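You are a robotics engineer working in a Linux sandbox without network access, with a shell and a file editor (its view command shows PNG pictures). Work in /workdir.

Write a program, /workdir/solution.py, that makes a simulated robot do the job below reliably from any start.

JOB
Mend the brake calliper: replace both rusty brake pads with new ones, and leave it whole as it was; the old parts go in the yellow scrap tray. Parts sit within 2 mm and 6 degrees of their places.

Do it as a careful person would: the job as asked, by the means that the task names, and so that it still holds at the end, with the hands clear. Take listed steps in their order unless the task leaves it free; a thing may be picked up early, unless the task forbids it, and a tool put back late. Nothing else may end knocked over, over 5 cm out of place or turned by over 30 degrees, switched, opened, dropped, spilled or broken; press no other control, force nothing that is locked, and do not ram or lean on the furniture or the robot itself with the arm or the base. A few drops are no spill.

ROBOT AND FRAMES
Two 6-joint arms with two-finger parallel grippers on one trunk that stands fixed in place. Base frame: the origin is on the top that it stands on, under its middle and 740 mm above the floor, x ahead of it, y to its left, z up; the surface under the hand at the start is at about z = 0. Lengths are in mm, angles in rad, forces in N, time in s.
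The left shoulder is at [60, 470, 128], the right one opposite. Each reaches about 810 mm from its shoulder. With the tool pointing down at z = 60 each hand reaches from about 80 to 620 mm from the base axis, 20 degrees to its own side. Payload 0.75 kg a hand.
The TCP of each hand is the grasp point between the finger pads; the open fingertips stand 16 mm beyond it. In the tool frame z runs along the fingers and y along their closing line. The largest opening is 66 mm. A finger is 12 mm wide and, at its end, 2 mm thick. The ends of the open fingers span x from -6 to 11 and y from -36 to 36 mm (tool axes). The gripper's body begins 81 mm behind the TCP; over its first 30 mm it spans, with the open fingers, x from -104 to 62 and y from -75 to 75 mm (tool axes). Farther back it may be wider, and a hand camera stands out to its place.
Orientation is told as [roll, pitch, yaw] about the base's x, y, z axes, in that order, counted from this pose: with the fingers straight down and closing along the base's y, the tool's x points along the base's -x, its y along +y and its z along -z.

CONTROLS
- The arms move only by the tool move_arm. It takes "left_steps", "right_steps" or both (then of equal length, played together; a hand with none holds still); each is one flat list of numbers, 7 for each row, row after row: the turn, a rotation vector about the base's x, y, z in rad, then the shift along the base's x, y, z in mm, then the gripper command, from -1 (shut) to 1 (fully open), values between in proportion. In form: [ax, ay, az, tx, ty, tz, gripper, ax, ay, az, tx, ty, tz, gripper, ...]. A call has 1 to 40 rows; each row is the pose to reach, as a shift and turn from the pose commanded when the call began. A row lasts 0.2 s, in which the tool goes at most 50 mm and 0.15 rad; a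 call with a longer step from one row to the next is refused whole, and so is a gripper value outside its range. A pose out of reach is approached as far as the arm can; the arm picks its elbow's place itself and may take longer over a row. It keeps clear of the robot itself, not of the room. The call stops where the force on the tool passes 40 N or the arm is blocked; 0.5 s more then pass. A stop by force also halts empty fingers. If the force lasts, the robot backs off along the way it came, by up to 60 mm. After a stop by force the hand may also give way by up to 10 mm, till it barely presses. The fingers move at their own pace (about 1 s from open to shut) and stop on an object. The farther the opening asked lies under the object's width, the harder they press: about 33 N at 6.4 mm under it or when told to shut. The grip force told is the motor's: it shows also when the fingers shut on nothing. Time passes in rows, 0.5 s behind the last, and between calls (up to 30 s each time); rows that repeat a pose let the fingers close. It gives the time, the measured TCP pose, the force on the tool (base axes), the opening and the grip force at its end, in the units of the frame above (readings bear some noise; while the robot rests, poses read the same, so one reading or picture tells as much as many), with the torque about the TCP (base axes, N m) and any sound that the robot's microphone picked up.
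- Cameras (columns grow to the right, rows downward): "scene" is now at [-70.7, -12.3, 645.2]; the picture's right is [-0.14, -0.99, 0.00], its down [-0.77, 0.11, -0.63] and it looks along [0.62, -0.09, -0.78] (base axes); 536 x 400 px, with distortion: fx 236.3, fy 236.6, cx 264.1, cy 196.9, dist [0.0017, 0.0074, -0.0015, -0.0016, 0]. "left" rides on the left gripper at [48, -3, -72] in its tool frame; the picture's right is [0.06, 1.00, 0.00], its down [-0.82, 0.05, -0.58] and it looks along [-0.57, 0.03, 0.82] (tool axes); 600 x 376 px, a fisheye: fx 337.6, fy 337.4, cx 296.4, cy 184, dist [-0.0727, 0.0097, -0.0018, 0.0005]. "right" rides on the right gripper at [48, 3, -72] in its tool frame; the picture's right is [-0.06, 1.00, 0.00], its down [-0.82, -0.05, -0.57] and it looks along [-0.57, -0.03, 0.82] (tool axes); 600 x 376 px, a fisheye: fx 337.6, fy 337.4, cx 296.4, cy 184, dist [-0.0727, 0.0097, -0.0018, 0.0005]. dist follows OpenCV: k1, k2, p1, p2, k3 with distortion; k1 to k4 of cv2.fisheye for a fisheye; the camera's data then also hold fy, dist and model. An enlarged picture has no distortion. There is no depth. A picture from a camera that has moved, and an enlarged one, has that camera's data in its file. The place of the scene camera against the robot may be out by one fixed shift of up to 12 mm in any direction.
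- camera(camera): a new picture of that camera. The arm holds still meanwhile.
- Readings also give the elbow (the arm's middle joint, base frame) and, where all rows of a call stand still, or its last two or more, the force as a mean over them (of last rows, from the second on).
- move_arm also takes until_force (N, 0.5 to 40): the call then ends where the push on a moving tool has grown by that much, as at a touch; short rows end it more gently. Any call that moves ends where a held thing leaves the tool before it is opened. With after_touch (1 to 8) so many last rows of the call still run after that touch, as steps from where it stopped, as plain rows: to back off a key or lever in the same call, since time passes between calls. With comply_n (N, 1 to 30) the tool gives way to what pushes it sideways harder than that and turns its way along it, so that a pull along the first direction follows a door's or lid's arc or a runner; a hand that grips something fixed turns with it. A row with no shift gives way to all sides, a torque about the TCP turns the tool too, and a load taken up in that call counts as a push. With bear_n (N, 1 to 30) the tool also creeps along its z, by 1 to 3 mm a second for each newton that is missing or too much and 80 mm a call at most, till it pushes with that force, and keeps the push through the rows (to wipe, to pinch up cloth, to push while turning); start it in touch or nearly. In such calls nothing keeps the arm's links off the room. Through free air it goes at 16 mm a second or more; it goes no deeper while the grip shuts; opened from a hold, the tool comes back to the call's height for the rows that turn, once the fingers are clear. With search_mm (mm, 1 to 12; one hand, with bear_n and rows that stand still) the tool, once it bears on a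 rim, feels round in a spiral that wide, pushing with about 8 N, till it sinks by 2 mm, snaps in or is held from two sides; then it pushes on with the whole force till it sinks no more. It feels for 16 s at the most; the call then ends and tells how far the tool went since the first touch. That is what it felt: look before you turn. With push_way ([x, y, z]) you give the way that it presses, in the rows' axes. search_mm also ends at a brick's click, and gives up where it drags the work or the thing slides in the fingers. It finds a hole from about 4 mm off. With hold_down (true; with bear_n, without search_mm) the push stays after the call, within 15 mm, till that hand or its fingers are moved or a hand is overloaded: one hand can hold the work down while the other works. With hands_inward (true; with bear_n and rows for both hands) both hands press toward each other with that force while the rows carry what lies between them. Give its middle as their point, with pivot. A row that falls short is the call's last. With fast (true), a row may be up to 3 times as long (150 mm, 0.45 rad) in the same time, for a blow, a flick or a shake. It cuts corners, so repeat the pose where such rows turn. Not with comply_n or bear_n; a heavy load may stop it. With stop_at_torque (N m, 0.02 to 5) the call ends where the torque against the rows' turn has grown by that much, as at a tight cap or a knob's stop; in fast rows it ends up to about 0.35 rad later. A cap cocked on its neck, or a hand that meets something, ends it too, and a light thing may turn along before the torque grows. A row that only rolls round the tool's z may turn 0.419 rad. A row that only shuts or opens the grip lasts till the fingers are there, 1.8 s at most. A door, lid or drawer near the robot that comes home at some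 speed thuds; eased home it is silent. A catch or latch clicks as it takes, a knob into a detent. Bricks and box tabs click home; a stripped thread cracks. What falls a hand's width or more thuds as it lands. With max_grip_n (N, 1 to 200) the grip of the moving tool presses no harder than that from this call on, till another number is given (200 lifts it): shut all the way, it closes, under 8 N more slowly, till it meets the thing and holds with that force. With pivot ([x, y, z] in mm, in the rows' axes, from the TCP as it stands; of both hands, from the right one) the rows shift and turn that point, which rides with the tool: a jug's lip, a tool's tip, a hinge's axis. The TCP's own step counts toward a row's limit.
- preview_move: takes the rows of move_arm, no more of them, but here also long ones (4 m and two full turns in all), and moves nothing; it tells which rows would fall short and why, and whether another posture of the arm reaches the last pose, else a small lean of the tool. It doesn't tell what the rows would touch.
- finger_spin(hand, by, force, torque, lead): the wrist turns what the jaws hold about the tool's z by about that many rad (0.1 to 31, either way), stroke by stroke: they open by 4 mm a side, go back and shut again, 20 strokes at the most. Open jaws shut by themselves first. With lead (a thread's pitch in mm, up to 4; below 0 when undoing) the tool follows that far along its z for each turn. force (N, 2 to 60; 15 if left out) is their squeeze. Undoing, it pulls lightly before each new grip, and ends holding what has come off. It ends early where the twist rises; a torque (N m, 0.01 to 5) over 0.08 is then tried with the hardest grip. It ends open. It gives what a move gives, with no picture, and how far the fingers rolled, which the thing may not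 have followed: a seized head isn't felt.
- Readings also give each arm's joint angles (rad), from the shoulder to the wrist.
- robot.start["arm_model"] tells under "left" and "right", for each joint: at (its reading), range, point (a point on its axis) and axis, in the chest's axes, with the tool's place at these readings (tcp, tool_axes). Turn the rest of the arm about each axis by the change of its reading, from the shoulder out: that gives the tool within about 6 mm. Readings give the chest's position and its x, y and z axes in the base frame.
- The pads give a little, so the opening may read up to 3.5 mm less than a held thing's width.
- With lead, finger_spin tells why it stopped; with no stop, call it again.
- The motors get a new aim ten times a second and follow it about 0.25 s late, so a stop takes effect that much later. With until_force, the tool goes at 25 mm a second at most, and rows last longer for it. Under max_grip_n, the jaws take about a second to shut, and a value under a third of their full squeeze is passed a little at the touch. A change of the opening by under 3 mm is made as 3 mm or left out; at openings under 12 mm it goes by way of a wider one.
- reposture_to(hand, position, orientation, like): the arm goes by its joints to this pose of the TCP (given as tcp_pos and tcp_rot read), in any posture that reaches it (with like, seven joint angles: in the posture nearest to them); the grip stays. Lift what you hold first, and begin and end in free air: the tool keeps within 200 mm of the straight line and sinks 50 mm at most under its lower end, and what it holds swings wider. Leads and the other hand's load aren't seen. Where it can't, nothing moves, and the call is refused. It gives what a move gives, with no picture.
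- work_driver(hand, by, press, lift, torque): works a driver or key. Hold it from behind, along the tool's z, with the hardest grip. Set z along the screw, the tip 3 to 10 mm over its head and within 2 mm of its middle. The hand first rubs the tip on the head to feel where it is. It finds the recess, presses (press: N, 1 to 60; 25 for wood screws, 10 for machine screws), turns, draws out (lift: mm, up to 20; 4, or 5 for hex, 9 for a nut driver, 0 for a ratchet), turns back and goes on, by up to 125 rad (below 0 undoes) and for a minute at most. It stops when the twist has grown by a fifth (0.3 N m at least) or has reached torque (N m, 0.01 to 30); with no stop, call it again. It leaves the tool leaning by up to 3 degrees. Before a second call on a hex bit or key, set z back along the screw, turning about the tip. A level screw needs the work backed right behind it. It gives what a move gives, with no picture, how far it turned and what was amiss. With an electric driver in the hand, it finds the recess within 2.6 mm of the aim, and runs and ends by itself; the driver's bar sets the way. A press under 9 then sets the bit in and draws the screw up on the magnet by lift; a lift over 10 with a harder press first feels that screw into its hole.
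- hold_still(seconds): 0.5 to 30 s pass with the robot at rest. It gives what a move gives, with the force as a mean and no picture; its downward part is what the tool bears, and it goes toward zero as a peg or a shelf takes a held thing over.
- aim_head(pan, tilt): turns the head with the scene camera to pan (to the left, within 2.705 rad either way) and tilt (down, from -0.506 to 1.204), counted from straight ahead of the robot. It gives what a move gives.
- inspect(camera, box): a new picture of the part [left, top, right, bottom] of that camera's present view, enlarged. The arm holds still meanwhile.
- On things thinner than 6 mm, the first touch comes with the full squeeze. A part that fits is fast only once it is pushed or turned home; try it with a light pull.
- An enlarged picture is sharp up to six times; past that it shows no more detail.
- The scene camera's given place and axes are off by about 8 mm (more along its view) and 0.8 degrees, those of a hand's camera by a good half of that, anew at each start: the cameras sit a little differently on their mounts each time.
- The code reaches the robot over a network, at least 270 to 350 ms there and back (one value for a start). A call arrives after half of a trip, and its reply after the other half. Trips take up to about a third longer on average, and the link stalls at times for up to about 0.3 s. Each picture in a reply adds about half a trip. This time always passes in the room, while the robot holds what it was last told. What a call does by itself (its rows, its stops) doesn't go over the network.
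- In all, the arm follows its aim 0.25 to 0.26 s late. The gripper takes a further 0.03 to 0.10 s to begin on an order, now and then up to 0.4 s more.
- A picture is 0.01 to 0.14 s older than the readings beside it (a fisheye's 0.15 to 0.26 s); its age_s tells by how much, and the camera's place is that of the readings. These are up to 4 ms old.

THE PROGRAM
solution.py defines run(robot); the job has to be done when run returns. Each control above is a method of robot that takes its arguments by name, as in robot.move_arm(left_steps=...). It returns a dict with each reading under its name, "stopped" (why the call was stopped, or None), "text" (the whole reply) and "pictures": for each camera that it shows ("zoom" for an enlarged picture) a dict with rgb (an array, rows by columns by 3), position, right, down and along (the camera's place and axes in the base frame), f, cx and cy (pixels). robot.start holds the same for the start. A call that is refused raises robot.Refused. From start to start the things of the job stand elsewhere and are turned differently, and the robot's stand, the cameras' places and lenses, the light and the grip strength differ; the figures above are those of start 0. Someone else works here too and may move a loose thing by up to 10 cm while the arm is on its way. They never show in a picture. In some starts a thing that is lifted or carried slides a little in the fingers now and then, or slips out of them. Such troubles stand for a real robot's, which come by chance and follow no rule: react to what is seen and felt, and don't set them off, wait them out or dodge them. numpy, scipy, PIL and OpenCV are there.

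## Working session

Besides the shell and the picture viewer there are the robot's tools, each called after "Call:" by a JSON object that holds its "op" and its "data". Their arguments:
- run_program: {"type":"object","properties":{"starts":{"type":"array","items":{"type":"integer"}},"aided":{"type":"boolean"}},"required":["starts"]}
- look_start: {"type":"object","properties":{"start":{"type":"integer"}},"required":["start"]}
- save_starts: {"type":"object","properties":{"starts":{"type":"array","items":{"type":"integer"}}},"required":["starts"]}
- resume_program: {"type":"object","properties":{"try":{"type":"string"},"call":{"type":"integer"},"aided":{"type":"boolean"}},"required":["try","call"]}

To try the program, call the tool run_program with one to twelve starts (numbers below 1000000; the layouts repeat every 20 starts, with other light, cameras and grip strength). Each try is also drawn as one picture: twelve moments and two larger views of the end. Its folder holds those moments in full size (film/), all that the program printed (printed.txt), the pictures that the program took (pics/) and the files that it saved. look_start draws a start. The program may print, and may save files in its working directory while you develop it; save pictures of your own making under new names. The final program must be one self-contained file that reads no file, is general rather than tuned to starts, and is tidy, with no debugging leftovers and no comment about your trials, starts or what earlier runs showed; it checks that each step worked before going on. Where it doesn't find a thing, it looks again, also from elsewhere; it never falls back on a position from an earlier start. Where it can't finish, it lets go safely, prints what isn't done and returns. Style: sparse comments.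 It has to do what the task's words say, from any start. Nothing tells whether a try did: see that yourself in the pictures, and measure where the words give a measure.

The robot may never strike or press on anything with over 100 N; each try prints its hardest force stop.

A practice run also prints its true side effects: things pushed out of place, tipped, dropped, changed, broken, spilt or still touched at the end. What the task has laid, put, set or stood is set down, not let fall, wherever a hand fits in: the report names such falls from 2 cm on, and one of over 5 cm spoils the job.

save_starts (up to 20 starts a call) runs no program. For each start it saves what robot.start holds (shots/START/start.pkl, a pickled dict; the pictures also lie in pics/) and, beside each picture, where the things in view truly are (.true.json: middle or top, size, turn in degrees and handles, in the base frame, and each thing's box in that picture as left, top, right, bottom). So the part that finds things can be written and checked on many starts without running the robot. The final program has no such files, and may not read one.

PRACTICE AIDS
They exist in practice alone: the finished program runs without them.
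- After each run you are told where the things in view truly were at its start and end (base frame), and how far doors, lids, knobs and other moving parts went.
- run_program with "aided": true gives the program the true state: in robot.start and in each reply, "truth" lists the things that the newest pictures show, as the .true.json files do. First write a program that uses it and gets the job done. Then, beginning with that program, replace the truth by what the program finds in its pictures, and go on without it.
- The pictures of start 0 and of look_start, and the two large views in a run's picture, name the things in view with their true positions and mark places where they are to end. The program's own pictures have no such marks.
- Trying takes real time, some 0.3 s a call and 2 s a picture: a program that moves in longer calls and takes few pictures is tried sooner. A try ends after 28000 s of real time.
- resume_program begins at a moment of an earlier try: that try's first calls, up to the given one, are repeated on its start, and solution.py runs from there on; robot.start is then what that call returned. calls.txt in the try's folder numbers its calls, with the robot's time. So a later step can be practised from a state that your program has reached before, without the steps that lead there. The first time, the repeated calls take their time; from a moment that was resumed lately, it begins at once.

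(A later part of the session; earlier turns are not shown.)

```bash
cd /workdir && cat src/30_vision.py src/40_arm.py
```

```text
# ---------------------------------------------------------------- vision

def features(rgb, blur=1.0):
    x = np.log(cv2.GaussianBlur(rgb.astype(np.float32), (0, 0), blur) + 10)
    return np.dstack([x[..., 0] - x[..., 1], x[..., 1] - x[..., 2], x.mean(2)])


def likeness(F, colour):
    c = COLOURS[colour]
    return np.exp(-0.5 * np.sum(((F - c[..., :3]) / c[..., 3:]) ** 2, -1))


def sample(image, uv):
    uv = uv.astype(np.float32)
    return cv2.remap(image, uv[..., 0], uv[..., 1], cv2.INTER_LINEAR, borderMode=cv2.BORDER_REPLICATE)


class Picture:
    def __init__(self, data, tint=0.0):
        self.data, self.rgb = data, np.asarray(data['rgb'])
        self.size = np.array(self.rgb.shape[1::-1])
        self.focal = np.array([data['f'], data.get('fy', data['f'])])
        self.centre = np.array([data['cx'], data['cy']])
        axes = np.array([data['right'], data['down'], data['along']]).T
        self.pose = frame(Rotation.from_matrix(axes).as_matrix(), data['position'])
        self.features = features(self.rgb) - np.float32(tint)
        self.aim, self.maps = np.eye(4), {}

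    def map(self, colour):
        if colour not in self.maps:
            self.maps[colour] = np.sqrt(likeness(self.features, colour))
        return self.maps[colour]

    def tint(self):
        """The camera's colour cast, judged by the green bench."""
        bench = self.features[likeness(self.features, GREEN) > 0.3]
        return np.r_[np.median(bench[:, :2], 0) - COLOURS[GREEN, :2], 0] if len(bench) > 2000 else np.zeros(3)

    def project(self, P):
        xy = P[..., :2] / np.maximum(P[..., 2:], 1e-3)
        r = np.maximum(norm(xy, axis=-1, keepdims=True), 1e-9)
        if self.data.get('model') == 'fisheye':
            xy = xy / r * np.arctan(r) * np.polyval(np.r_[self.data['dist'][::-1], 1], np.arctan(r) ** 2)
        elif 'dist' in self.data:
            k1, k2, p1, p2, k3 = self.data['dist']
            xy = xy * (np.polyval([k3, k2, k1, 1], r * r) + 2 * (xy @ [p2, p1])[..., None]) + r * r * [p2, p1]
        return self.centre + self.focal * xy

    def rays(self, uv):
        uv = np.asarray(uv, float)
        xy = (uv - self.centre) / self.focal
        for _ in range(25 if 'dist' in self.data else 0):
            miss = (uv - self.project(np.insert(xy, 2, 1, -1))) / self.focal
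            grow = 1 + 0.5 * np.sum(xy * xy, -1, keepdims=True) if self.data.get('model') == 'fisheye' else 1
            xy = xy + miss * grow
        return unit(np.insert(xy, 2, 1, -1))

    def inside(self, uv, margin=3):
        return np.all((uv > margin) & (uv < self.size - 1 - margin), -1)


def cast(scene, rays):
    """Distance, colour and normal of what each ray meets in a list of (body, pose in the camera's frame)."""
    far, colours, normals = np.full(len(rays), 1e4), np.zeros(len(rays), int), np.zeros((len(rays), 3))
    for body, T in scene:
        R = T[:3, :3]
        t, c, n = body.cast(-R.T @ T[:3, 3], rays @ R)
        k = t < far
        far[k], colours[k], normals[k] = t[k], c[k], n[k] @ R.T
    return far, colours, normals


def outline(body, T, others, count=700, gap=0.25):
    """Points on the body's visible edges, with the way across each and the colours on its two sides."""
    E = body.edges
    front1, front2 = (np.sum(E[:, k:k + 3] * (inv(T)[:3, 3] - E[:, :3]), 1) > 0 for k in (6, 9))
    E = E[(front1 != front2) | (front1 & (np.sum(E[:, 6:9] * E[:, 9:], 1) < 0.8))]
    span = E[:, 3:6] - E[:, :3]
    ends = np.cumsum(norm(span, axis=1))
    at = np.arange(0.2, ends[-1], max(0.5, ends[-1] / count / 2))
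    k = np.searchsorted(ends, at)
    along = unit(span[k])
    P = E[k, 3:6] - along * (ends[k] - at)[:, None]
    Q = apply(T, P)
    across = unit(np.cross(Q, along @ T[:3, :3].T))
    scene = [(body, T), *others]
    (t1, c1, n1), (t2, c2, n2) = (cast(scene, unit(Q + s * gap * across)) for s in (-1, 1))
    distance = norm(Q, axis=1)
    seen = (np.maximum(t1, t2) > distance - 1) & (np.abs(np.minimum(t1, t2) - distance) < 4) & (Q[:, 2] > 20)
    crease = (np.abs(t1 - t2) > 4) | (np.sum(n1 * n2, 1) < 0.8)
    seen &= ((c1 != c2) | crease & (c1 != YELLOW)) & (c1 != MASK) & (c2 != MASK)
    return P[seen], along[seen], (across @ T[:3, :3])[seen], np.c_[c1, c2][seen]


def match_edges(pic, T, edges, reach):
    """For each model point, the likeliest picture edge within `reach` mm."""
    uv = pic.project(apply(T, edges[0]))
    P, along, across, colours = (e[pic.inside(uv)] for e in edges)
    if len(P) < 12:
        return None
    uv = pic.project(apply(T, P))
    tangent = unit(pic.project(apply(T, P + 0.1 * along)) - uv)
    step = (pic.project(apply(T, P + 0.1 * across)) - uv) * 10
    normal = tangent[:, ::-1] * [-1, 1]
    scale = np.median(np.abs(np.sum(step * normal, 1)))
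    normal *= np.sign(np.sum(step * normal, 1))[:, None]
    pixels = max(reach * scale, 2.0)
    pitch = max(0.5, pixels / 20)
    side = int(np.ceil(2.5 / pitch))
    s = np.arange(-int(pixels / pitch) - side, int(pixels / pitch) + side + 1) * pitch
    line = uv[:, None] + s[:, None] * normal[:, None]
    image = cv2.GaussianBlur(np.sqrt(pic.rgb / np.float32(255)), (0, 0), max(0.8, pitch))
    profile = sum(sample(image, line + k * tangent[:, None]) for k in (-1.5, 0, 1.5)) / 3
    slope = norm(np.gradient(profile, axis=1), axis=2) / min(pitch, 1)
    F = sample(pic.features, line)
    own1, own2 = likeness(F, colours[:, :1]), likeness(F, colours[:, 1:])
    fit1 = np.where(colours[:, :1] == OTHER, 1 - 0.8 * own2, own1)[:, :-2 * side]
    fit2 = np.where(colours[:, 1:] == OTHER, 1 - 0.8 * own1, own2)[:, 2 * side:]
    before, here, after = (slope[:, side + k:len(s) - side + k] for k in (-1, 0, 1))
    s = s[side:-side]
    quality = ((here >= before) & (here > after)) * np.clip(here / 0.04 - 0.15, 0, 1)
    quality = quality * np.sqrt(np.minimum(2 * fit1 + 0.02, 1) * np.minimum(2 * fit2 + 0.02, 1))
    best = np.arange(len(P)), (quality * (1 + 4 * np.minimum(here, 0.1)) * np.exp(-(s / pixels) ** 2)).argmax(1)
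    bend = np.minimum(before - 2 * here + after, -1e-6)[best]
    found = s[best[1]] + pitch * np.clip(0.5 * (before - after)[best] / bend, -0.5, 0.5)
    return P, uv + found[:, None] * normal, normal, quality[best], pixels


def fit(pic, body, T, others=(), reaches=(4, 2.5, 1.5, 0.8, 0.5), spread=(20, 0.2), guess=None):
    """Refine a pose in the camera's frame. Also returns the share of edges found and the pose's covariance."""
    centred = shift(body.middle)
    guess = (T if guess is None else guess) @ centred
    prior = np.repeat(spread, 6 // len(spread)) ** -2.0
    for reach in reaches:
        matched = match_edges(pic, T, outline(body, T, others), reach)
        if matched is None:
            return T, 0.0, np.diag(1 / prior)
        P, target, normal, quality, pixels = matched
        C, P = T @ centred, P - body.middle

        def miss(pose):
            return np.sum((pic.project(apply(pose, P)) - target) * normal, 1)

        for k in range(6):
            r = miss(C)
            J = np.array([(miss(C @ nudge(np.eye(4), d)) - r) / d.sum() for d in np.diag([1e-3] * 3 + [1e-5] * 3)]).T
            width = max(pixels * 0.6 * 0.75 ** k, 0.6)
            w = quality / (1 + (r / width) ** 2) ** 2 / (2 * width) ** 2
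            drift = offset(np.eye(4), inv(guess) @ C)
            covariance = inv(J.T @ (J * w[:, None]) + np.diag(prior))
            C = C @ nudge(np.eye(4), -covariance @ (J.T @ (w * r) + prior * drift))
        T = C @ inv(centred)
        share = np.mean((np.abs(miss(C)) < 0.5 * pixels) & (quality > 0.25))
    return T, share, covariance


def search(pic, body, T, others=(), reach=20, grid=48, steps=33):
    """Slide the model across the picture, by up to `reach` mm, to where its colours agree best."""
    def lattice(margin):
        ends = uv.min(0) - margin, uv.max(0) + margin
        return np.stack(np.meshgrid(*np.linspace(*np.clip(ends, -0.15 * pic.size, 1.15 * pic.size), grid).T), -1)

    uv, middle = pic.project(apply(T, body.corners)), apply(T, body.middle)
    border, pixels = 0.1 * np.ptp(uv, axis=0).max(), reach * pic.focal[0] / norm(middle)
    points, window = lattice(border).reshape(-1, 2), lattice(border + pixels)
    far, colours, _ = cast([(body, T)], pic.rays(points))
    on = (colours != OTHER) & (colours != MASK)
    around = (cv2.dilate(on.reshape(grid, grid).astype(np.uint8), np.ones((7, 7))).ravel() > 0) & (far > 1e3)
    if on.sum() < 10 or middle[2] < 20 or np.any(window[-1, -1] < window[0, 0] + 5):
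        return T, -1.0
    free = (cast(others, pic.rays(window.reshape(-1, 2)))[0] > np.median(far[on])).reshape(grid, grid)
    free = np.float32(free & pic.inside(window, 0))
    steps = np.linspace(-pixels, pixels, steps)
    shifts = np.stack(np.meshgrid(steps, steps), -1).reshape(-1, 2)

    def agreement(colour, k):
        if not k.any():
            return 0
        at = shifts[:, None] + points[k]
        seen = sample(free, (at - window[0, 0]) / (window[1, 1] - window[0, 0]))
        return np.mean(seen * (sample(pic.map(colour), at) - 0.35), 1)

    weights = {colour: np.sqrt(np.sum(colours == colour)) for colour in np.unique(colours[on])}
    score = sum(w * (agreement(c, colours == c) - 0.7 * agreement(c, around)) for c, w in weights.items())
    score = score / sum(weights.values()) - 0.02 * np.sum((shifts / pixels) ** 2, 1)
    start = np.clip(pic.project(middle), 0, pic.size)
    a, b = pic.rays([start, start + shifts[score.argmax()]])
    return turn(np.cross(a, b)) @ T, score.max()


def on_level(pic, directions, height):
    """Where rays of the camera meet a level plane."""
    d = directions @ pic.pose[:3, :3].T
    return pic.pose[:3, 3] + d * (height - pic.pose[2, 3]) / np.minimum(d[..., 2:], -1e-3)


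def search_level(pic, body, pose, turns, others=(), reach=20):
    """The best (score, pose) among poses turned about the vertical and shifted along the bench."""
    middle, found = apply(pose, body.middle), []
    for angle in turns:
        turned = shift(middle) @ turn(Z * angle) @ shift(-middle) @ pose
        T, score = search(pic, body, inv(pic.pose) @ turned, others, reach, grid=32, steps=15)
        found.append((score, shift(on_level(pic, apply(T, body.middle), middle[2]) - middle) @ turned))
    return max(found, key=lambda f: f[0])


def blobs(pic, body, pose, colour, others):
    """The pose, shifted to each place within the arms' range that shows the body's main colour."""
    middle = apply(pose, body.middle)
    size = np.ptp(body.corners, axis=0).max() * pic.focal[0] / pic.pose[2, 3]
    like = cv2.GaussianBlur(pic.map(colour), (0, 0), size / 5)
    peaks = (like == cv2.dilate(like, np.ones((int(size / 2) + 1,) * 2))) & (like > 0.1)
    rays = pic.rays(np.argwhere(peaks)[np.argsort(-like[peaks]), ::-1])
    P = on_level(pic, rays, middle[2])
    wanted = (P[:, 0] > -60) & (P[:, 0] < 560) & (np.abs(P[:, 1]) < 500) & (cast(others, rays)[0] > 5e3)
    return [shift(p - middle) @ pose for p in P[wanted][:8]]


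# ---------------------------------------------------------------- arms

TIP = shift(3.5, 0, 16)
DOWN = frame(np.diag([-1.0, 1, -1]))
DEAD_BAND = np.array([4.5, 8.5, 6.8, 0.7, 0.7, 3.5]) / 1000
STIFFNESS = np.array([65, 200, 270, 80, 100, 12]) * 1000.0  # N mm / rad


class Trouble(Exception):
    pass


class Lost(Trouble):
    def __init__(self, thing):
        super().__init__(f'the {thing.name} is not where it was')
        self.thing = thing


def upright(lean=0.0):
    """Fingers down and closing along x, the hand leaning towards its camera on the -y side."""
    return turn(X * lean) @ turn(Z * np.pi / 2) @ DOWN


class Arm:
    """Poses are those of the fingertips, corrected by the joint offsets learnt from the pictures."""

    def __init__(self, robot, side):
        self.robot, self.side, start = robot, side, robot.start
        model = start['arm_model'][side]
        chest = frame(np.transpose(start['chest axes']), start['chest position'])
        self.joints = [k for k, axis in enumerate(model['axis']) if np.any(axis)]
        self.zero, self.limits, points, axes = (np.array(model[key], float)[self.joints]
                                                for key in ('at', 'range', 'point', 'axis'))
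        self.points, self.axes = apply(chest, points), unit(axes @ chest[:3, :3].T)
        self.tool = chest @ frame(Rotation.from_matrix(np.transpose(model['tool_axes'])).as_matrix(), model['tcp'])
        self.bias, self.lag, self.strain, self.grip = np.zeros(6), np.zeros(6), np.zeros(6), 1.0
        self.read(start)
        self.lens = Picture(start['pictures'][side])
        self.tint = self.lens.tint()
        self.stated_mount = self.mount = inv(self.forward(self.q)[0]) @ self.lens.pose
        self.outward = 1 if side == 'left' else -1

    def forward(self, q):
        T, axes, points = np.eye(4), [], []
        for axis, point, R in zip(self.axes, self.points,
                                  Rotation.from_rotvec(self.axes * (q - self.zero)[:, None]).as_matrix()):
            axes.append(T[:3, :3] @ axis)
            points.append(apply(T, point))
            T = T @ frame(R, point - R @ point)
        T = T @ self.tool @ TIP
        return T, np.c_[np.cross(axes, T[:3, 3] - points), axes].T

    def solve(self, goal, q):
        for _ in range(60):
            T, J = self.forward(q)
            step = np.linalg.lstsq(J, offset(T, goal), rcond=None)[0]
            q = q + step * min(1, 0.3 / max(np.abs(step).max(), 1e-9))
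            if np.abs(step).max() < 1e-6:
                return q
        return None

    def reaches(self, goal, margin=0.08):
        wrist = apply(goal, [0, 0, -216]) - self.points[1]
        waist = np.arctan2(wrist[1], wrist[0])
        roll = (waist - heading(goal @ DOWN) + np.pi) % (2 * np.pi) - np.pi
        q = self.solve(goal, np.array([-self.outward * waist, 0.3, 1.2, 0, 1.6, -self.outward * roll]))
        return q is not None and q[2] > 0.4 and q[4] > 0.3 and np.all(
            (q > self.limits[:, 0] + margin) & (q < self.limits[:, 1] - margin))

    def read(self, reply):
        def value(name):
            return reply[f'{self.side}_{name}']
        tcp = frame(Rotation.from_euler('xyz', value('tcp_rot')).as_matrix(), value('tcp_pos')) @ DOWN
        rough = np.array(value('joint angles'))[self.joints]
        fine = self.solve(tcp @ TIP, rough)
        self.q = rough if fine is None else fine
        self.opening, self.force = value('grip_width'), np.array(value('wrist_force'))

    @property
    def pose(self):
        return self.forward(self.q + self.bias)[0]

    def send(self, poses, lags, learn):
        origin = self.forward(self.q + self.lag)[0] @ inv(TIP)
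        rows = [np.r_[np.roll(offset(origin, self.forward(q + lag)[0] @ inv(TIP)), 3), self.grip]
                for q, lag in zip(poses, lags)]
        reply = self.robot.move_arm(**{self.side + '_steps': np.ravel(rows).tolist()})
        self.read(reply)
        if reply['stopped']:
            self.lag, self.strain = np.zeros(6), np.zeros(6)
            raise Trouble(reply['stopped'])
        self.lag = lags[-1] + poses[-1] - self.q
        self.lag += learn * (np.clip(self.lag, -DEAD_BAND, DEAD_BAND) - self.lag)

    def move(self, *goals, speed=30, eager=1.0, push=None):
        """Straight lines through the goals. Each joint's command leads by its friction and its share of the push."""
        here, q, lag, poses, lags = self.pose, self.q, self.lag, [], []
        slack = np.clip(lag - self.strain, -DEAD_BAND, DEAD_BAND)
        strain = np.zeros(6) if push is None else push @ self.forward(q)[1][:3] / STIFFNESS
        for goal in goals:
            d = offset(here, goal)
            count = int(max(norm(d[:3]) / speed, norm(d[3:]) / 0.09, np.abs(slack + strain - lag).max() / 0.025)) + 1
            for k in range(1, count + 1):
                ahead = self.solve(nudge(here, d * k / count), q + self.bias)
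                if ahead is None:
                    raise Trouble(f'the {self.side} hand cannot reach {goal[:3, 3].round()}')
                step, q = ahead - self.bias - q, ahead - self.bias
                slack = slack + (np.sign(step) * DEAD_BAND - slack) * eager * np.minimum(np.abs(step) / 0.002, 1)
                lag = lag + np.clip(slack + strain - lag, -0.04, 0.04)
                poses.append(q)
                lags.append(lag)
            here = goal
        self.strain = strain
        # A miss in free air is sag, and is made up for from then on; after a short move it is partly scatter.
        learn = 0 if push is not None else 1 if np.abs(q - self.q).max() > 0.15 else 0.6
        for k in range(0, len(poses), 40):
            self.send(poses[k:k + 40], lags[k:k + 40], learn)

    def settle(self, goal, within=0.8, point=(0, 0, 0), speed=30):
        """Move until `point` of the hand is within so many mm of where the goal puts it."""
        for attempt in range(12):
            error = norm(apply(goal, point) - apply(self.pose, point))
            if error < within * (1 + attempt / 12) and norm(offset(self.pose, goal)[3:]) < within / 50:
                return
            if attempt and (self.force[2] > 14 or norm(self.force) > 27):
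                raise Trouble(f'the {self.side} hand met something')
            self.move(goal, speed=speed, eager=max(1 - 0.2 * attempt, 0.4))

    def press(self, goal, way, limit, watch=None, step=5):
        """Advance along a line to goal(), pushing harder while held back. Returns the distance that is left."""
        def left():
            return (goal()[:3, 3] - self.pose[:3, 3]) @ way

        force, before = 0.0, left()
        for _ in range(40):
            if before < 0.5 or force > limit or self.force @ way < -33:
                break
            self.move(shift(way * (step - before)) @ goal(), speed=1.7, push=way * force)
            if watch and force > 7:
                watch()
            force, before = max(force + 0.8 * (step - before + left()), 0), left()
            if before < 4:
                limit = min(limit, force + 5)
        self.move(self.pose, push=np.zeros(3))
        return before

    def open(self, width):
        self.grip = width / 33 - 1
        self.read(self.robot.move_arm(**{self.side + '_steps': ([0.0] * 6 + [self.grip]) * 2}))

    def camera(self, bias):
        return self.forward(self.q + bias)[0] @ self.mount

    def look(self, points):
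        """An enlarged picture of the given places."""
        uv = self.lens.project(apply(inv(self.camera(self.bias)), points))
        half = np.clip(np.ptp(uv, axis=0).max() / 2, 60, self.lens.size[1] / 2)
        middle = np.clip((uv.min(0) + uv.max(0)) / 2, half, self.lens.size - half)
        reply = self.robot.inspect(camera=self.side, box=[int(v) for v in (*(middle - half), *(middle + half))])
        pic = Picture(reply['pictures']['zoom'], self.tint)
        pic.aim = inv(self.forward(self.q)[0] @ self.stated_mount) @ pic.pose
        pic.pose = self.camera(self.bias) @ pic.aim
        return pic

    def calibrate(self):
        """Find the camera's true place on the hand from its view of the fingertips."""
        pic = self.look(apply(self.pose, box(-15, 15, -35, 35, -20, 10)))
        fingers, stated = finger_model(self.opening, BLACK), inv(pic.pose) @ self.pose
        fits = []
        for scale in (0.92, 1, 1.08):
            T = shift(apply(stated, fingers.middle) * (scale - 1)) @ stated
            T = search(pic, fingers, T, reach=14)[0]
            T = frame(stated[:3, :3], apply(T, fingers.middle) - stated[:3, :3] @ fingers.middle)
            fits.append(fit(pic, fingers, T, (), (4, 2.5, 1.5, 0.8, 0.5), (10, 0.004), guess=stated))
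        T, share, _ = max(fits, key=lambda f: f[1])
        if share > 0.62:
            self.mount = inv(pic.aim @ T)
        return share > 0.62
```

```bash
cd /workdir && cat src/50_bench.py dev/debug.py dev/build.py dev/show.py
```

```text
# ---------------------------------------------------------------- what is where

class Thing:
    def __init__(self, name, body, colour, on=None, at=None):
        self.name, self.body, self.colour, self.on, self.at = name, body, colour, on, at

    @property
    def known(self):
        return self.on.known if isinstance(self.on, Thing) else self.at is not None

    @property
    def pose(self):
        return self.at if self.on is None else self.on.pose @ self.at

    def put(self, on, pose):
        self.on, self.at = on, pose if on is None else inv(on.pose) @ pose

    def corners(self):
        return apply(self.pose, self.body.corners)


class Bench:
    """Keeps the things' places and the arms' joint offsets in one Kalman filter."""

    def __init__(self, robot):
        self.robot = robot
        self.left, self.right = self.arms = Arm(robot, 'left'), Arm(robot, 'right')
        self.tray, self.calliper = Thing('scrap tray', TRAY, YELLOW), Thing('calliper', CALLIPER, GOLD)
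        self.stand, self.rest = Thing('pad stand', STAND, WOOD), Thing('pin rest', REST, WOOD)
        self.pin = Thing('pad pin', PIN, STEEL, self.calliper, PIN_SEAT)
        self.old = [Thing('rusty pad', OLD_PAD, RUST, self.calliper, T) for T in PAD_SEATS]
        self.new = [Thing('new pad', NEW_PAD, RED, self.stand, T) for T in STAND_SLOTS]
        self.fixtures, self.parts = [self.tray, self.calliper, self.stand, self.rest], [self.pin, *self.old, *self.new]
        self.head_error = Thing('head camera', None, None, at=np.eye(4))
        self.slots = {item: slice(6 * k, 6 * k + 6)
                      for k, item in enumerate([*self.arms, self.head_error, *self.fixtures])}
        self.covariance = np.diag(np.r_[np.tile(rad([1, 1, 1, 2.5, 2.5, 2.5]), 2), 15, 15, np.zeros(28)] ** 2)
        self.last_seen_from = {arm: arm.q for arm in self.arms}
        self.tint = Picture(robot.start['pictures']['scene']).tint()

    def carried(self, holder):
        return [part for part in self.parts if part.on is holder]

    def scene(self, pic, without=()):
        bodies = [(t.body, t.pose) for t in self.fixtures + self.parts if t.known and t not in without]
        bodies += [(finger_model(arm.opening, MASK), arm.pose) for arm in self.arms]
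        return [(body, inv(pic.pose) @ pose) for body, pose in bodies]

    def whole(self, thing):
        """What to look for: the stand is sought together with its pads."""
        parts = self.carried(thing) if thing is self.stand else []
        solids = [(apply(t.at, points), colour) for t in parts for points, colour in t.body.shape]
        return [thing, *parts], Body(thing.body.shape + solids) if parts else thing.body

    def place(self, thing, pose, by_head=False):
        """Start afresh with a thing; a place from the head camera shares that camera's error."""
        thing.put(None, self.head_error.at @ pose if by_head else pose)
        if thing in self.slots:
            k, head, C = self.slots[thing], self.slots[self.head_error], self.covariance
            C[k] = C[head] * by_head
            C[:, k] = C[:, head] * by_head
            C[k, k] += np.diag([6 if by_head else 30] * 2 + [1.5, 0.002, 0.002, 0.15]) ** 2

    def spot(self, thing, overview, lying=(np.eye(4),)):
        """Find a thing on the bench with the head camera."""
        group, body = self.whole(thing)
        others = self.scene(overview, group)
        found = [search_level(overview, body, pose, rad(np.arange(0, 360, 30)), others)
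                 for T in lying for pose in blobs(overview, body, T, thing.colour, others)]
        for score, pose in sorted(found, key=lambda f: -f[0])[:3]:
            uv = overview.project(apply(inv(overview.pose) @ pose, body.corners))
            half = np.maximum((0.8 * np.ptp(uv, axis=0) / overview.size).max(), 1 / 12) * overview.size
            middle = np.clip(uv.mean(0), half, overview.size - half)
            reply = self.robot.inspect(camera='scene', box=[int(v) for v in (*(middle - half), *(middle + half))])
            pic = Picture(reply['pictures']['zoom'], self.tint)
            others, fits = self.scene(pic, group), []
            for quarter in range(4):
                score, T = search_level(pic, body, pose, rad(np.arange(-40, 41, 10) + 90 * quarter), others, 14)
                T, share, _ = fit(pic, body, inv(pic.pose) @ T, others, (8, 6, 4, 2.5, 1.5), (15, 0.05))
                fits.append((share + score, share, pic.pose @ T))
            _, share, T = max(fits, key=lambda f: f[0])
            if share > 0.55:
                middle = apply(pose, body.middle)
                level = turn(Z * heading(T @ inv(pose))) @ frame(pose[:3, :3]) @ shift(-body.middle)
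                self.place(thing, shift(on_level(pic, apply(inv(pic.pose) @ T, body.middle), middle[2])) @ level, True)
                return True
        return False

    def update(self, arm, pic, thing, seen, noise):
        a, t = self.slots[arm], self.slots[thing]
        self.covariance[a, a] += np.diag((0.006 * (arm.q - self.last_seen_from[arm])) ** 2 + 0.001 ** 2)
        self.last_seen_from[arm] = arm.q

        def miss(x):
            expected = inv(arm.camera(arm.bias + x[a]) @ pic.aim) @ nudge(thing.pose, x[t])
            return offset(np.eye(4), inv(expected @ centred) @ seen @ centred)

        centred = shift(self.whole(thing)[1].middle)
        x, noise = np.zeros(len(self.covariance)), 4 * noise + np.diag(np.repeat([0.2, 0.003], 3) ** 2)
        for _ in range(2):
            r, H = miss(x), np.zeros((6, len(x)))
            for k in np.r_[a, t]:
                H[:, k] = (r - miss(x + 1e-5 * np.eye(len(x))[k])) / 1e-5
            gain = self.covariance @ H.T @ inv(H @ self.covariance @ H.T + noise)
            x = gain @ (r + H @ x)
        self.covariance -= gain @ H @ self.covariance
        for item, k in self.slots.items():
            if isinstance(item, Arm):
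                item.bias = item.bias + x[k]
            elif item.known:
                item.at = nudge(item.at, x[k])
        pic.pose = arm.camera(arm.bias) @ pic.aim

    def track(self, arm, pic, thing):
        """Refit a fixture in a hand's picture; False if it isn't about where it was."""
        group, body = self.whole(thing)
        others, expected = self.scene(pic, group), inv(pic.pose) @ thing.pose
        T, share, noise = fit(pic, body, expected, others, (3, 2, 1.2, 0.7, 0.5), (5, 0.04))
        if share < 0.6:
            wide = search(pic, body, expected, others, 25)[0]
            wide = fit(pic, body, wide, others, (10, 7, 5, 3, 2, 1.2, 0.7, 0.5), (15, 0.08))
            T, share, noise = max((T, share, noise), (wide[0], wide[1] - 0.03, wide[2]), key=lambda f: f[1])
        if share < (0.38 if thing is self.calliper else 0.48):
            return False
        if thing is not self.calliper and norm(offset(expected, T)[:3]) > 4:
            self.place(thing, thing.pose)
        self.update(arm, pic, thing, T, noise)
        return True

    def measure(self, pic, part, guesses=()):
        """Refit a pad or the pin, from where it was or else from the guesses."""
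        others, expected = self.scene(pic, [part, self.tray]), inv(pic.pose) @ part.pose
        best = fit(pic, part.body, expected, others, (3, 2, 1.2, 0.7, 0.5), (3, 0.05))[:2]
        for guess in (part.pose, *guesses):
            if best[1] < 0.6:
                T = search(pic, part.body, inv(pic.pose) @ guess, others, 12, steps=17)[0]
                T, share, _ = fit(pic, part.body, T, others, (6, 4, 3, 2, 1.2, 0.7, 0.5), (8, 0.2))
                best = max(best, (T, share - 0.05), key=lambda f: f[1])
        if best[1] > 0.42:
            part.put(part.on, pic.pose @ best[0])
        return best[1] > 0.42




# ================= DEBUG
import pickle, sys, traceback, time
np.set_printoptions(linewidth=200, suppress=True, precision=1)
_LOG = []; _FITS = []; _N = [0]
class _R:
    def __init__(s, r): s._r = r; s.start = r.start; s.Refused = r.Refused
    def __getattr__(s, n):
        def call(**k):
            r = getattr(s._r, n)(**k); _N[0] += 1
            _LOG.append((n, k, r))
            if r.get('stopped'): print('   STOPPED', _N[0], n, r['stopped'])
            if 'heard' in r: print('   SOUND', _N[0], r['heard'])
            return r
        return call
def _rel(T):
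    return f'{T[:3,3]} {np.degrees(rotvec(T))}'
_fit = fit
def fit(pic, body, T, others=(), *a, **k):
    out = _fit(pic, body, T, others, *a, **k); _FITS.append((_N[0], sys._getframe(1).f_code.co_name, body, T, list(others), out, pic.pose.copy())); return out
def _wrap(cls, name, after=None, before=None):
    f = getattr(cls, name, None)
    if f is None: return
    def g(s, *a, **k):
        if before: before(s, *a, **k)
        r = f(s, *a, **k)
        if after: after(s, r, *a, **k)
        return r
    setattr(cls, name, g)
def _share(w=None): return ' '.join(f'{f[5][1]:.2f}' for f in _FITS[-12:] if f[0] == _N[0] and w in (None, f[1]))
_fix = [None]
def _t(s, r, arm, pic, thing, *a, **k):
    _fix[0] = thing
    print(f' {_N[0]} {arm.side[0]} {thing.name} {r} {_share()} tip {(inv(thing.pose)@arm.pose)[:3,3]} F {arm.force} w {arm.opening}')
_wrap(Bench, 'track', _t)
_wrap(Bench, 'measure', lambda s, r, pic, p, *a, **k: print(f'   {_N[0]} {p.name} {r} {_share("measure")} at {_rel(inv(_fix[0].pose)@p.pose)}' + (f' in hand {_rel(upright()@p.at)}' if isinstance(p.on, Arm) else '')))
_wrap(Bench, 'spot', lambda s, r, t, *a, **k: print(f' {_N[0]} spot', t.name, r, _rel(t.pose) if r else '', [round(float(f[5][1]), 2) for f in _FITS if f[0] == _N[0]]))
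_wrap(Arm, 'calibrate', lambda s, r: print(f' {_N[0]} calibrate', r, _share(), _rel(inv(s.stated_mount) @ s.mount)))
for _n in 'remove_pin scrap fit_pad fit_pin push_pin rescue recover check'.split():
    _wrap(Job, _n, before=lambda s, *a, _n=_n, **k: print('==', _n, _N[0]))
_move = Arm.move
def _m(s, *g, **k):
    a = s.pose; _move(s, *g, **k)
    if k.get('push') is not None: print(f'     {_N[0]} push {k["push"]} went {offset(a, s.pose)[:3]} err {offset(g[-1], s.pose)[:3]} F {s.force} w {s.opening}')
Arm.move = _m
_init = Trouble.__init__
def _ti(s, *a): _init(s, *a); print('   TROUBLE', _N[0], *a)
Trouble.__init__ = _ti
_run = run
def run(robot):
    try: _run(_R(robot))
    except Exception: traceback.print_exc(file=sys.stdout)
    print('calls', _N[0], 'pictures', sum(n in ('inspect', 'camera') for n, _, _ in _LOG))
    def plain(b): return dict(vars(b))
    cache = {}
    P = lambda b: cache.setdefault(id(b), plain(b))
    for n, k, r in _LOG:
        for p in r.get('pictures', {}).values(): p['rgb'] = cv2.imencode('.jpg', np.asarray(p['rgb']), [cv2.IMWRITE_JPEG_QUALITY, 97, cv2.IMWRITE_JPEG_SAMPLING_FACTOR, cv2.IMWRITE_JPEG_SAMPLING_FACTOR_444])[1]
    pickle.dump(dict(start=robot.start, log=_LOG, fits=[(n, w, P(b), T, [(P(o), U) for o, U in oth], out, pp) for n, w, b, T, oth, out, pp in _FITS]), open('log.pkl', 'wb'))
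import glob,sys
s=''.join(open(f).read() for f in sorted(glob.glob('/workdir/src/*.py')))
if 'clean' not in sys.argv: s+=open('/workdir/dev/debug.py').read()
open('/workdir/solution.py','w').write(s)
compile(s,'solution.py','exec'); print(len(s.splitlines()),'lines')
"""show.py run cols scale call[,call...]  (suffix r = raw)"""
from S import *
def load(run):
    run=glob.glob(f'runs/{run}*')[0]; return pickle.load(open(run+'/log.pkl','rb'))
def B(d): b=Body.__new__(Body); b.__dict__.update(d); return b
def getpic(D,n):
    p=dict(list(D['log'][n-1][2]['pictures'].values())[0]); p['rgb']=cv2.imdecode(p['rgb'],1)
    cam=D['log'][n-1][1]['camera']; return Picture(p,Picture(D['start']['pictures'][cam]).tint())
if __name__=='__main__':
    D=load(sys.argv[1]); ims=[]
    for a in sys.argv[4].split(','):
        n=int(a.rstrip('r')); pic=getpic(D,n); im=(255*(pic.rgb/255.)**0.8).astype(np.uint8)
        fs=[f for f in D['fits'] if f[0]==n]; best={}
        for f in fs:
            k=(f[1],id(f[2]),round(f[3][0,3]/12) if f[1]=='measure' else 0)
            if k not in best or f[5][1]>best[k][5][1]: best[k]=f
        if not a.endswith('r'):
          for k,f in enumerate(best.values()):
            T=f[5][0];P=outline(B(f[2]),T,[(B(o),U) for o,U in f[4]],600)[0]
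            for u,v in pic.project(apply(T,P)): cv2.circle(im,(int(u*8),int(v*8)),6,[(0,255,255),(255,0,255),(0,255,0),(255,255,0)][k%4],-1,cv2.LINE_AA,3)
        s=float(sys.argv[3]); im=cv2.resize(im,None,fx=s,fy=s,interpolation=cv2.INTER_AREA); cv2.putText(im,a,(3,14),0,0.5,(255,255,255)); ims.append(im)
    tile(ims,int(sys.argv[2]))
```

```bash
cd /workdir && cat src/60_job.py
```

```text
# ---------------------------------------------------------------- the job

CLEAR = 140
EAR = [0, 1.8, 37]
HEAD = [0, -10, 0]


def raised(pose, height):
    return shift(Z * height) @ pose


def level(pose, point, axis, facing=None):
    """A level frame at a part's point, with that axis of the part; its y is turned to the side `facing`."""
    T = shift(apply(pose, point)) @ turn(Z * (np.arctan2(pose[1, axis], pose[0, axis]) - axis * np.pi / 2))
    return T if facing is None or T[:3, 1] @ facing > 0 else T @ HALF_TURN


def lean_for(arm, places, leans):
    for lean in rad(leans):
        if all(arm.reaches(T @ upright(lean)) for T in places):
            return upright(lean)
    raise Trouble(f'the work is out of the {arm.side} hand\'s reach')


class Job(Bench):
    def park(self, arm, aside=0):
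        self.fly(arm, shift(230, (430 + aside) * arm.outward, 200) @ turn(Z * np.pi * (arm is self.left)) @ upright())

    def fly(self, arm, goal):
        here = arm.pose
        way = [raised(T, CLEAR - T[2, 3]) for T in (here, goal) if T[2, 3] < CLEAR]
        arm.move(*(way if norm(offset(here, goal)[:2]) > 25 else []), goal)

    def find(self, thing):
        for attempt in range(3):
            if thing.known:
                return
            if attempt == 1:
                for arm in self.arms:
                    self.park(arm)
            self.spot(thing, Picture(self.robot.camera(camera='scene')['pictures']['scene'], self.tint))
        if not thing.known:
            raise Trouble(f'the {thing.name} was not found')

    def check_part(self, arm, part, pic=None):
        guesses = []
        if part.on is arm:
            guesses = [arm.pose @ T @ part.at for T in (turn(Y * 0.3), turn(Y * -0.3), shift(0, 0, -5))]
        elif part is self.pin:
            guesses = [part.pose @ turn(Y * np.pi / 6)]
        if not self.measure(arm.look(part.corners()) if pic is None or part is self.pin else pic, part, guesses):
            raise Lost(part)

    def observe(self, arm, fixture, *parts):
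        pic = arm.look(np.vstack([t.corners() for t in (fixture, *parts)]))
        if not self.track(arm, pic, fixture):
            raise Lost(fixture)
        for part in parts:
            self.check_part(arm, part, pic)

    def line_up(self, arm, goal, fixture, *parts, within=0.8, point=(0, 0, 0), speed=30):
        for _ in range(6):
            arm.settle(goal(), within, point, speed)
            self.observe(arm, fixture, *parts)
            if norm(apply(goal(), point) - apply(arm.pose, point)) < 1.5 * within:
                return
        raise Trouble(f'the {arm.side} hand could not be lined up with the {fixture.name}')

    def grasp(self, arm, part, goal):
        fixture, width = part.on, 12 if part is self.pin else 20
        arm.grip = (width + 13) / 33 - 1
        self.fly(arm, raised(goal(), 50))
        self.line_up(arm, lambda: raised(goal(), 50), fixture, part, within=6)
        self.line_up(arm, lambda: raised(goal(), 22), fixture, part, within=1.5, speed=10)
        self.line_up(arm, goal, fixture, part, speed=5)
        pose = part.pose
        arm.open(0)
        if abs(arm.opening - width) > 3.5:
            raise Trouble(f'the {part.name} was not gripped')
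        part.put(arm, pose)
        self.observe(arm, fixture, part)

    def release(self, arm, part, fixture, rise):
        pose = part.pose
        arm.open(arm.opening + 12)
        part.put(fixture, pose)
        arm.move(raised(arm.pose, rise), speed=10)

    # -- the pin

    def pin_out(self):
        return -(inv(self.calliper.pose @ PIN_SEAT) @ self.pin.pose)[1, 3]

    def pin_goal(self, out):
        return self.calliper.pose @ PIN_SEAT @ shift(0, -out, 0) @ inv(self.pin.at)

    def slide_pin(self, out, limit):
        way = self.calliper.pose[:3, 1] * np.sign(self.pin_out() - out)
        return self.right.press(lambda: self.pin_goal(out), way, limit, lambda: self.check_part(self.right, self.pin))

    def roll_side(self):
        """The way that the pin is let tip onto a flat: the hand has to lean the other way to put it back."""
        return 1 if self.calliper.pose[0, 3] > 220 else -1

    def remove_pin(self):
        arm, pin = self.right, self.pin
        self.find(self.rest)
        if pin.on is self.calliper:
            def head():
                return raised(level(self.calliper.pose @ PIN_SEAT, [0, -10 - self.pin_out(), 0], 1), -4.5)
            hold = lean_for(arm, [head(), raised(head(), 65), self.rest.pose @ PIN_ON_REST], (10, 5, 15, 20, 25))
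            self.grasp(arm, pin, lambda: head() @ hold)
            if self.slide_pin(56, 34) > 4:
                raise Trouble('the pin does not come out')
            self.observe(arm, self.calliper, pin)

        def goal(height):
            return raised(self.rest.pose @ PIN_ON_REST @ turn(Y * 0.1 * self.roll_side()) @ inv(pin.at), height)
        self.fly(arm, shift(Y * 20) @ goal(70))
        self.observe(arm, self.rest, pin)
        self.line_up(arm, lambda: goal(30), self.rest, pin, within=4, speed=20)
        self.line_up(arm, lambda: goal(6), self.rest, pin, within=1.2, speed=6)
        arm.press(lambda: goal(0), -Z, 3, step=3)
        self.release(arm, pin, self.rest, 30)
        pin.at = pin.at @ shift(2.8 * self.roll_side(), 0, -0.7) @ turn(Y * (np.pi / 6 - 0.1) * self.roll_side())
        self.observe(arm, self.rest, pin)

    def fit_pin(self):
        arm, pin = self.right, self.pin
        if pin.on is self.rest:
            self.find(self.rest)

            def head():
                return raised(level(pin.pose, HEAD, 1), -3.2)
            seat = self.calliper.pose @ PIN_SEAT @ inv(pin.pose) @ head()
            hold = lean_for(arm, [seat, raised(seat, 65), head()], (10, 5, 15, 20, 25))
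            self.grasp(arm, pin, lambda: head() @ hold)
            arm.move(raised(arm.pose, 20), speed=8)
        if pin.on is arm:
            self.fly(arm, raised(self.pin_goal(64), 20))
            for out, within in ((60, 2), (51, 0.6)):
                self.line_up(arm, lambda: self.pin_goal(out), self.calliper, pin, within=within,
                             point=apply(pin.at, [0, 47, 0]), speed=8)
            if self.slide_pin(32, 8) > 2:
                raise Trouble('the pin does not enter its hole')
            self.observe(arm, self.calliper, pin)
            self.slide_pin(-2.5, 32)
            self.observe(arm, self.calliper, pin)
            self.release(arm, pin, self.calliper, 30)
            self.observe(arm, self.calliper, pin)
        if self.pin_out() > 1:
            self.push_pin()
        if self.pin_out() > 1.5:
            raise Trouble('the pin is not home')

    def push_pin(self):
        """Press on the pin's head with the side of the shut fingers."""
        arm = self.right

        def behind(out):
            return self.calliper.pose @ PIN_SEAT @ shift(0, -22 - out, -4)
        hold = lean_for(arm, [behind(0), raised(behind(0), 30)], (20, 15, 25, 10))
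        arm.grip = -1.0
        self.fly(arm, raised(behind(self.pin_out() + 6), 25) @ hold)
        for up, within in ((25, 2), (0, 1)):
            self.line_up(arm, lambda: raised(behind(self.pin_out() + 6), up) @ hold, self.calliper, within=within)
        arm.press(lambda: behind(-4) @ hold, self.calliper.pose[:3, 1], 32)
        out = max(-(inv(behind(0)) @ arm.pose)[1, 3], 0)
        self.pin.at = shift(Y * (self.pin_out() - out)) @ self.pin.at
        arm.move(behind(out + 8) @ hold, speed=4)
        arm.grip = -0.2
        arm.move(raised(behind(out - 10), 30) @ hold, speed=10)
        self.observe(arm, self.calliper, self.pin)

    # -- the pads

    def lift_pad(self, arm, pad, height):
        fixture = pad.on
        start = pad.pose
        self.grasp(arm, pad, lambda: level(pad.pose, EAR, 0, -arm.outward * Y) @ self.hold)
        top = raised(arm.pose, height)
        if arm.press(lambda: top, Z, 14, step=10) > 5:
            raise Trouble(f'the {pad.name} does not come out')

    def scrap(self, pad, place):
        arm, tray = self.left, self.tray
        self.find(tray)
        if pad.on is self.calliper:
            ear = level(pad.pose, EAR, 0, -Y)
            self.hold = lean_for(arm, [ear, raised(ear, 65)], (10, 15, 20, 25, 30))
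            self.lift_pad(arm, pad, 56)
            self.observe(arm, self.calliper, pad)

        def spot():
            return level(tray.pose, [0, 0, 4], 0, Y) @ shift(0, place, 0)

        def goal(height, tilt):
            return raised(spot(), height) @ turn(X * tilt) @ back @ inv(pad.at)
        back = np.eye(4) if (upright() @ pad.at)[1, 1] < 0 else HALF_TURN
        self.fly(arm, goal(70, 0))
        self.line_up(arm, lambda: goal(70, 0), tray, pad, within=8)
        self.line_up(arm, lambda: goal(30, 0.7), tray, pad, within=4)
        arm.settle(goal(5, 0.7), 2, speed=8)
        self.release(arm, pad, tray, 50)
        pad.put(tray, raised(spot(), 4.5) @ turn(X * np.pi / 2) @ back @ shift(0, -4.5, 0))
        self.observe(arm, tray, pad)

    def seated(self, pad, seat):
        error = offset(seat @ shift(0, 0, 25), inv(self.calliper.pose) @ pad.pose @ shift(0, 0, 25))
        return norm(error[:3]) < 2 and norm(error[3:]) < rad(5)

    def fit_pad(self, seat):
        arm = self.right
        flip = seat @ inv(PAD_SEATS[0])
        if not self.carried(arm):
            self.find(self.stand)
            pad = max(self.carried(self.stand), key=lambda pad: pad.pose[:3, 1] @ flip[:3, 1])
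            over = level(self.calliper.pose @ seat, EAR, 0, Y)
            self.hold = lean_for(arm, [level(pad.pose, EAR, 0, Y), raised(over, 65)], (10, 15, 20, 25, 30))
            self.lift_pad(arm, pad, 25)
        pad, = self.carried(arm)

        def goal(y, z):
            return self.calliper.pose @ flip @ shift(0, y, z) @ inv(pad.at)
        self.fly(arm, goal(-9, 100))
        for y, z, within in ((-9, 100, 2.5), (-10.5, 71, 0.8)):
            self.line_up(arm, lambda: goal(y, z), self.calliper, pad, within=within, point=pad.at[:3, 3], speed=6)
        arm.press(lambda: goal(-10.6, 38), -Z, 7)
        self.observe(arm, self.calliper, pad)
        if not self.seated(pad, seat):
            raise Trouble('the new pad does not go into its seat')
        self.release(arm, pad, self.calliper, 30)
        self.observe(arm, self.calliper, pad)

    # -- the whole

    def recover(self, trouble):
        for arm in self.arms:
            arm.read(self.robot.hold_still(seconds=1))
            for part in self.carried(arm):
                if arm.opening < (7 if part is self.pin else 16):
                    part.put(None, None)
                    raise Trouble(f'the {part.name} was dropped')
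            if self.pin.on is arm and norm(offset(arm.pose, self.pin_goal(self.pin_out()))[:3]) < 5:
                if self.pin_out() < 24 or self.slide_pin(58, 12) > 6:
                    self.release(arm, self.pin, self.calliper, 30)
            if not self.carried(arm) and arm.grip < -0.9:
                arm.open(arm.opening + 12)
            if arm.pose[2, 3] < CLEAR:
                arm.move(raised(arm.pose, CLEAR - arm.pose[2, 3]), speed=8)
        if isinstance(trouble, Lost) and trouble.thing in (self.tray, self.stand, self.rest):
            trouble.thing.put(None, None)

    def persist(self, step, *args):
        for tries_left in range(4, -1, -1):
            try:
                return step(*args)
            except Trouble as trouble:
                self.recover(trouble)
                if not tries_left:
                    raise

    def mend(self):
        for arm in self.arms:
            arm.grip = 0.0
            for aside in (0, 50, -50):
                self.park(arm, aside)
                if arm.calibrate():
                    break
        for thing in self.fixtures:
            self.find(thing)
        self.persist(self.remove_pin)
        self.park(self.right)
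        for pad, place in zip(self.old[::-1], (-10, 55)):
            self.persist(self.scrap, pad, place)
        self.park(self.left)
        for seat in PAD_SEATS[::-1]:
            self.persist(self.fit_pad, seat)
        self.persist(self.fit_pin)
        self.park(self.right)


def run(robot):
    try:
        Job(robot).mend()
    except Trouble as trouble:
        print('Not done:', trouble)
```

```bash
cd /workdir && ls runs runs/011_start9 && grep -n "== scrap" runs/011_start9/printed.txt | head; awk '/== scrap/{f=1} f' runs/011_start9/printed.txt | head -70
```

```text
runs:
002_start3
003_start0
004_start0
005_start0
006_start0
007_start0
007_start1
007_start5
008_start0
009_start0
010_start0
010_start12
010_start3
010_start9
011_start11
011_start12
011_start16
011_start5
011_start8
011_start9

runs/011_start9:
calls.txt
film
film.png
log.pkl
pics
printed.txt
solution.py
53:== scrap 79
78:== scrap 111
85:== scrap 119
92:== scrap 127
99:== scrap 135
== scrap 79
 82 l calliper True 0.24 0.63 tip [  1.    8.3 124.1] F [-1.8  3.2 -2.7] w 32.9
   82 rusty pad True 0.79 at [-0.1 10.6 40.2] [  -0.1    2.3 -180. ]
 86 l calliper True 0.56 0.56 tip [-0.5  8.1 97.4] F [-1.8  3.2 -1.7] w 32.9
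   86 rusty pad True 0.78 at [-0.2 10.5 40.3] [  0.4  -2.1 179.9]
 92 l calliper True 0.56 0.56 tip [ 0.5  7.7 76.7] F [-0.8  3.5 -3.4] w 32.9
   92 rusty pad True 0.80 at [-0.2 10.5 40.3] [  0.4  -1.9 179.8]
 94 l calliper True 0.55 0.56 tip [ 0.2  7.5 76.8] F [0.4 0.9 0.3] w 19.6
   94 rusty pad True 0.82 at [ 0.4 10.5 40.2] [  0.3  -2.1 179.9] in hand [ -0.1  -9.1 -35.5] [-11.   -0.3   0.1]
     95 push [0. 0. 0.] went [-0.6 -0.   4.7] err [-0.6 -0.  -5.3] F [-0.2  0.7 -5.3] w 19.6
     96 push [0.  0.  4.2] went [ 0.8 -1.   9.2] err [ 0.1 -1.  -0.8] F [-0.7 -1.1 -5.2] w 19.6
     97 push [0.  0.  4.9] went [ 0.9 -1.2 10.7] err [ 1.  -2.2  0.7] F [ 0.7 -1.3 -4. ] w 19.6
     98 push [0.  0.  4.3] went [-0.1  0.  10.4] err [ 1.  -2.2  0.4] F [-0.7  0.5 -4.9] w 19.6
     99 push [0. 0. 4.] went [-0.1  0.3  9.7] err [ 0.8 -1.9 -0.3] F [-0.1  0.5 -4.7] w 19.6
     100 push [0.  0.  4.2] went [ 0.5 -0.2  9.3] err [ 1.3 -2.1 -0.7] F [-0.1  0.1 -5. ] w 19.6
     101 push [0.  0.  4.7] went [ 0.2  0.3 10.1] err [ 1.5 -1.8  0.1] F [-0.8 -0.7 -5.5] w 19.6
     102 push [0. 0. 0.] went [0.4 0.1 0.1] err [0.4 0.1 0.1] F [ 0.   3.4 -3.3] w 19.6
 103 l calliper True 0.57 0.57 tip [  2.    5.6 141. ] F [ 0.   3.4 -3.3] w 19.6
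   103 rusty pad True 0.86 at [  2.2   9.  104.9] [   0.2    3.4 -179.7] in hand [ -0.1  -9.6 -35. ] [-12.2  -0.2   0.2]
 105 l scrap tray True 0.85 tip [ -2.8 -16.3 115.3] F [-0.7 -1.6  2.4] w 19.6
   105 rusty pad True 0.77 at [ -2.8 -14.4  77.7] [  -0.3   -0.6 -179.8] in hand [ -0.  -10.  -36.3] [-12.   -0.2   0.3]
 107 l scrap tray True 0.94 tip [  0.4 -39.   58.8] F [-2.5  5.6 -1.5] w 19.6
   107 rusty pad True 0.82 at [  1.2 -16.2  30.1] [ -0.4 -55.8 170.7] in hand [ -0.4  -6.8 -36.1] [-8.3 -0.2  0.2]
   TROUBLE 108 the left hand met something
== recover 108
== scrap 111
 113 l scrap tray True 0.99 tip [ -1.3 -11.2 115.8] F [ 2.8 -4.4 -0.7] w 19.6
   113 rusty pad True 0.90 at [ -1.3 -10.2  79.3] [   0.5   -1.  -179.4] in hand [  0.4  -6.4 -36. ] [-7.9 -0.2  0.3]
 115 l scrap tray True 0.96 tip [  0.3 -34.4  61.4] F [-3.3  5.1 -1.2] w 19.6
   115 rusty pad True 0.83 at [ 1.2 -9.8 33.8] [ -0.1 -61.2 168.5] in hand [ -0.5  -6.5 -36.4] [-8.3 -0.2  0.2]
   TROUBLE 116 the left hand met something
== recover 116
== scrap 119
 121 l scrap tray True 0.97 tip [ -1.9  -9.5 115.4] F [-1.  -0.4  3.1] w 19.6
   121 rusty pad True 0.83 at [-1.6 -7.7 77.3] [  -0.3   -0.1 -179.7] in hand [ -0.3  -7.3 -37.5] [-8.1 -0.3  0.1]
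 123 l scrap tray True 0.94 tip [ -0.2 -35.3  59.8] F [-0.7  6.  -1.1] w 19.6
   123 rusty pad True 0.82 at [  1.2 -10.2  32.8] [ -1.  -62.  168.6] in hand [ -0.8  -7.  -36.2] [-8.4 -0.2  0.2]
   TROUBLE 124 the left hand met something
== recover 124
== scrap 127
 129 l scrap tray True 0.97 tip [ -0.5 -10.4 113.5] F [ 2.4 -4.1  0.4] w 19.6
   129 rusty pad True 0.88 at [-0.7 -8.8 76.9] [  -0.    -1.  -179.3] in hand [  0.4  -7.  -36. ] [-7.8 -0.4  0.3]
 131 l scrap tray True 0.96 tip [ -0.4 -35.3  61.2] F [-3.1  6.8 -0.3] w 19.6
   131 rusty pad True 0.83 at [  0.8 -11.4  33. ] [ -0.3 -58.8 169.4] in hand [ -0.8  -5.4 -36.6] [-6.5 -0.1  0.3]
   TROUBLE 132 the left hand met something
== recover 132
== scrap 135
 137 l scrap tray True 0.98 tip [ -1.8 -10.  114.6] F [ 3.4 -5.1  1.2] w 19.6
   137 rusty pad True 0.91 at [-1.7 -9.4 77.4] [   0.1   -0.6 -179.2] in hand [  0.1  -4.6 -36.9] [-5.8 -0.2  0.3]
 139 l scrap tray True 0.95 tip [ -0.  -35.2  62.7] F [-2.2  5.5 -1.1] w 19.6
   139 rusty pad True 0.86 at [  0.9 -10.6  35. ] [ -0.3 -61.2 168.4] in hand [ -0.4  -5.2 -36.7] [-6.3 -0.2  0.3]
   TROUBLE 140 the left hand met something
== recover 140
Not done: the left hand met something
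calls 143 pictures 51
```

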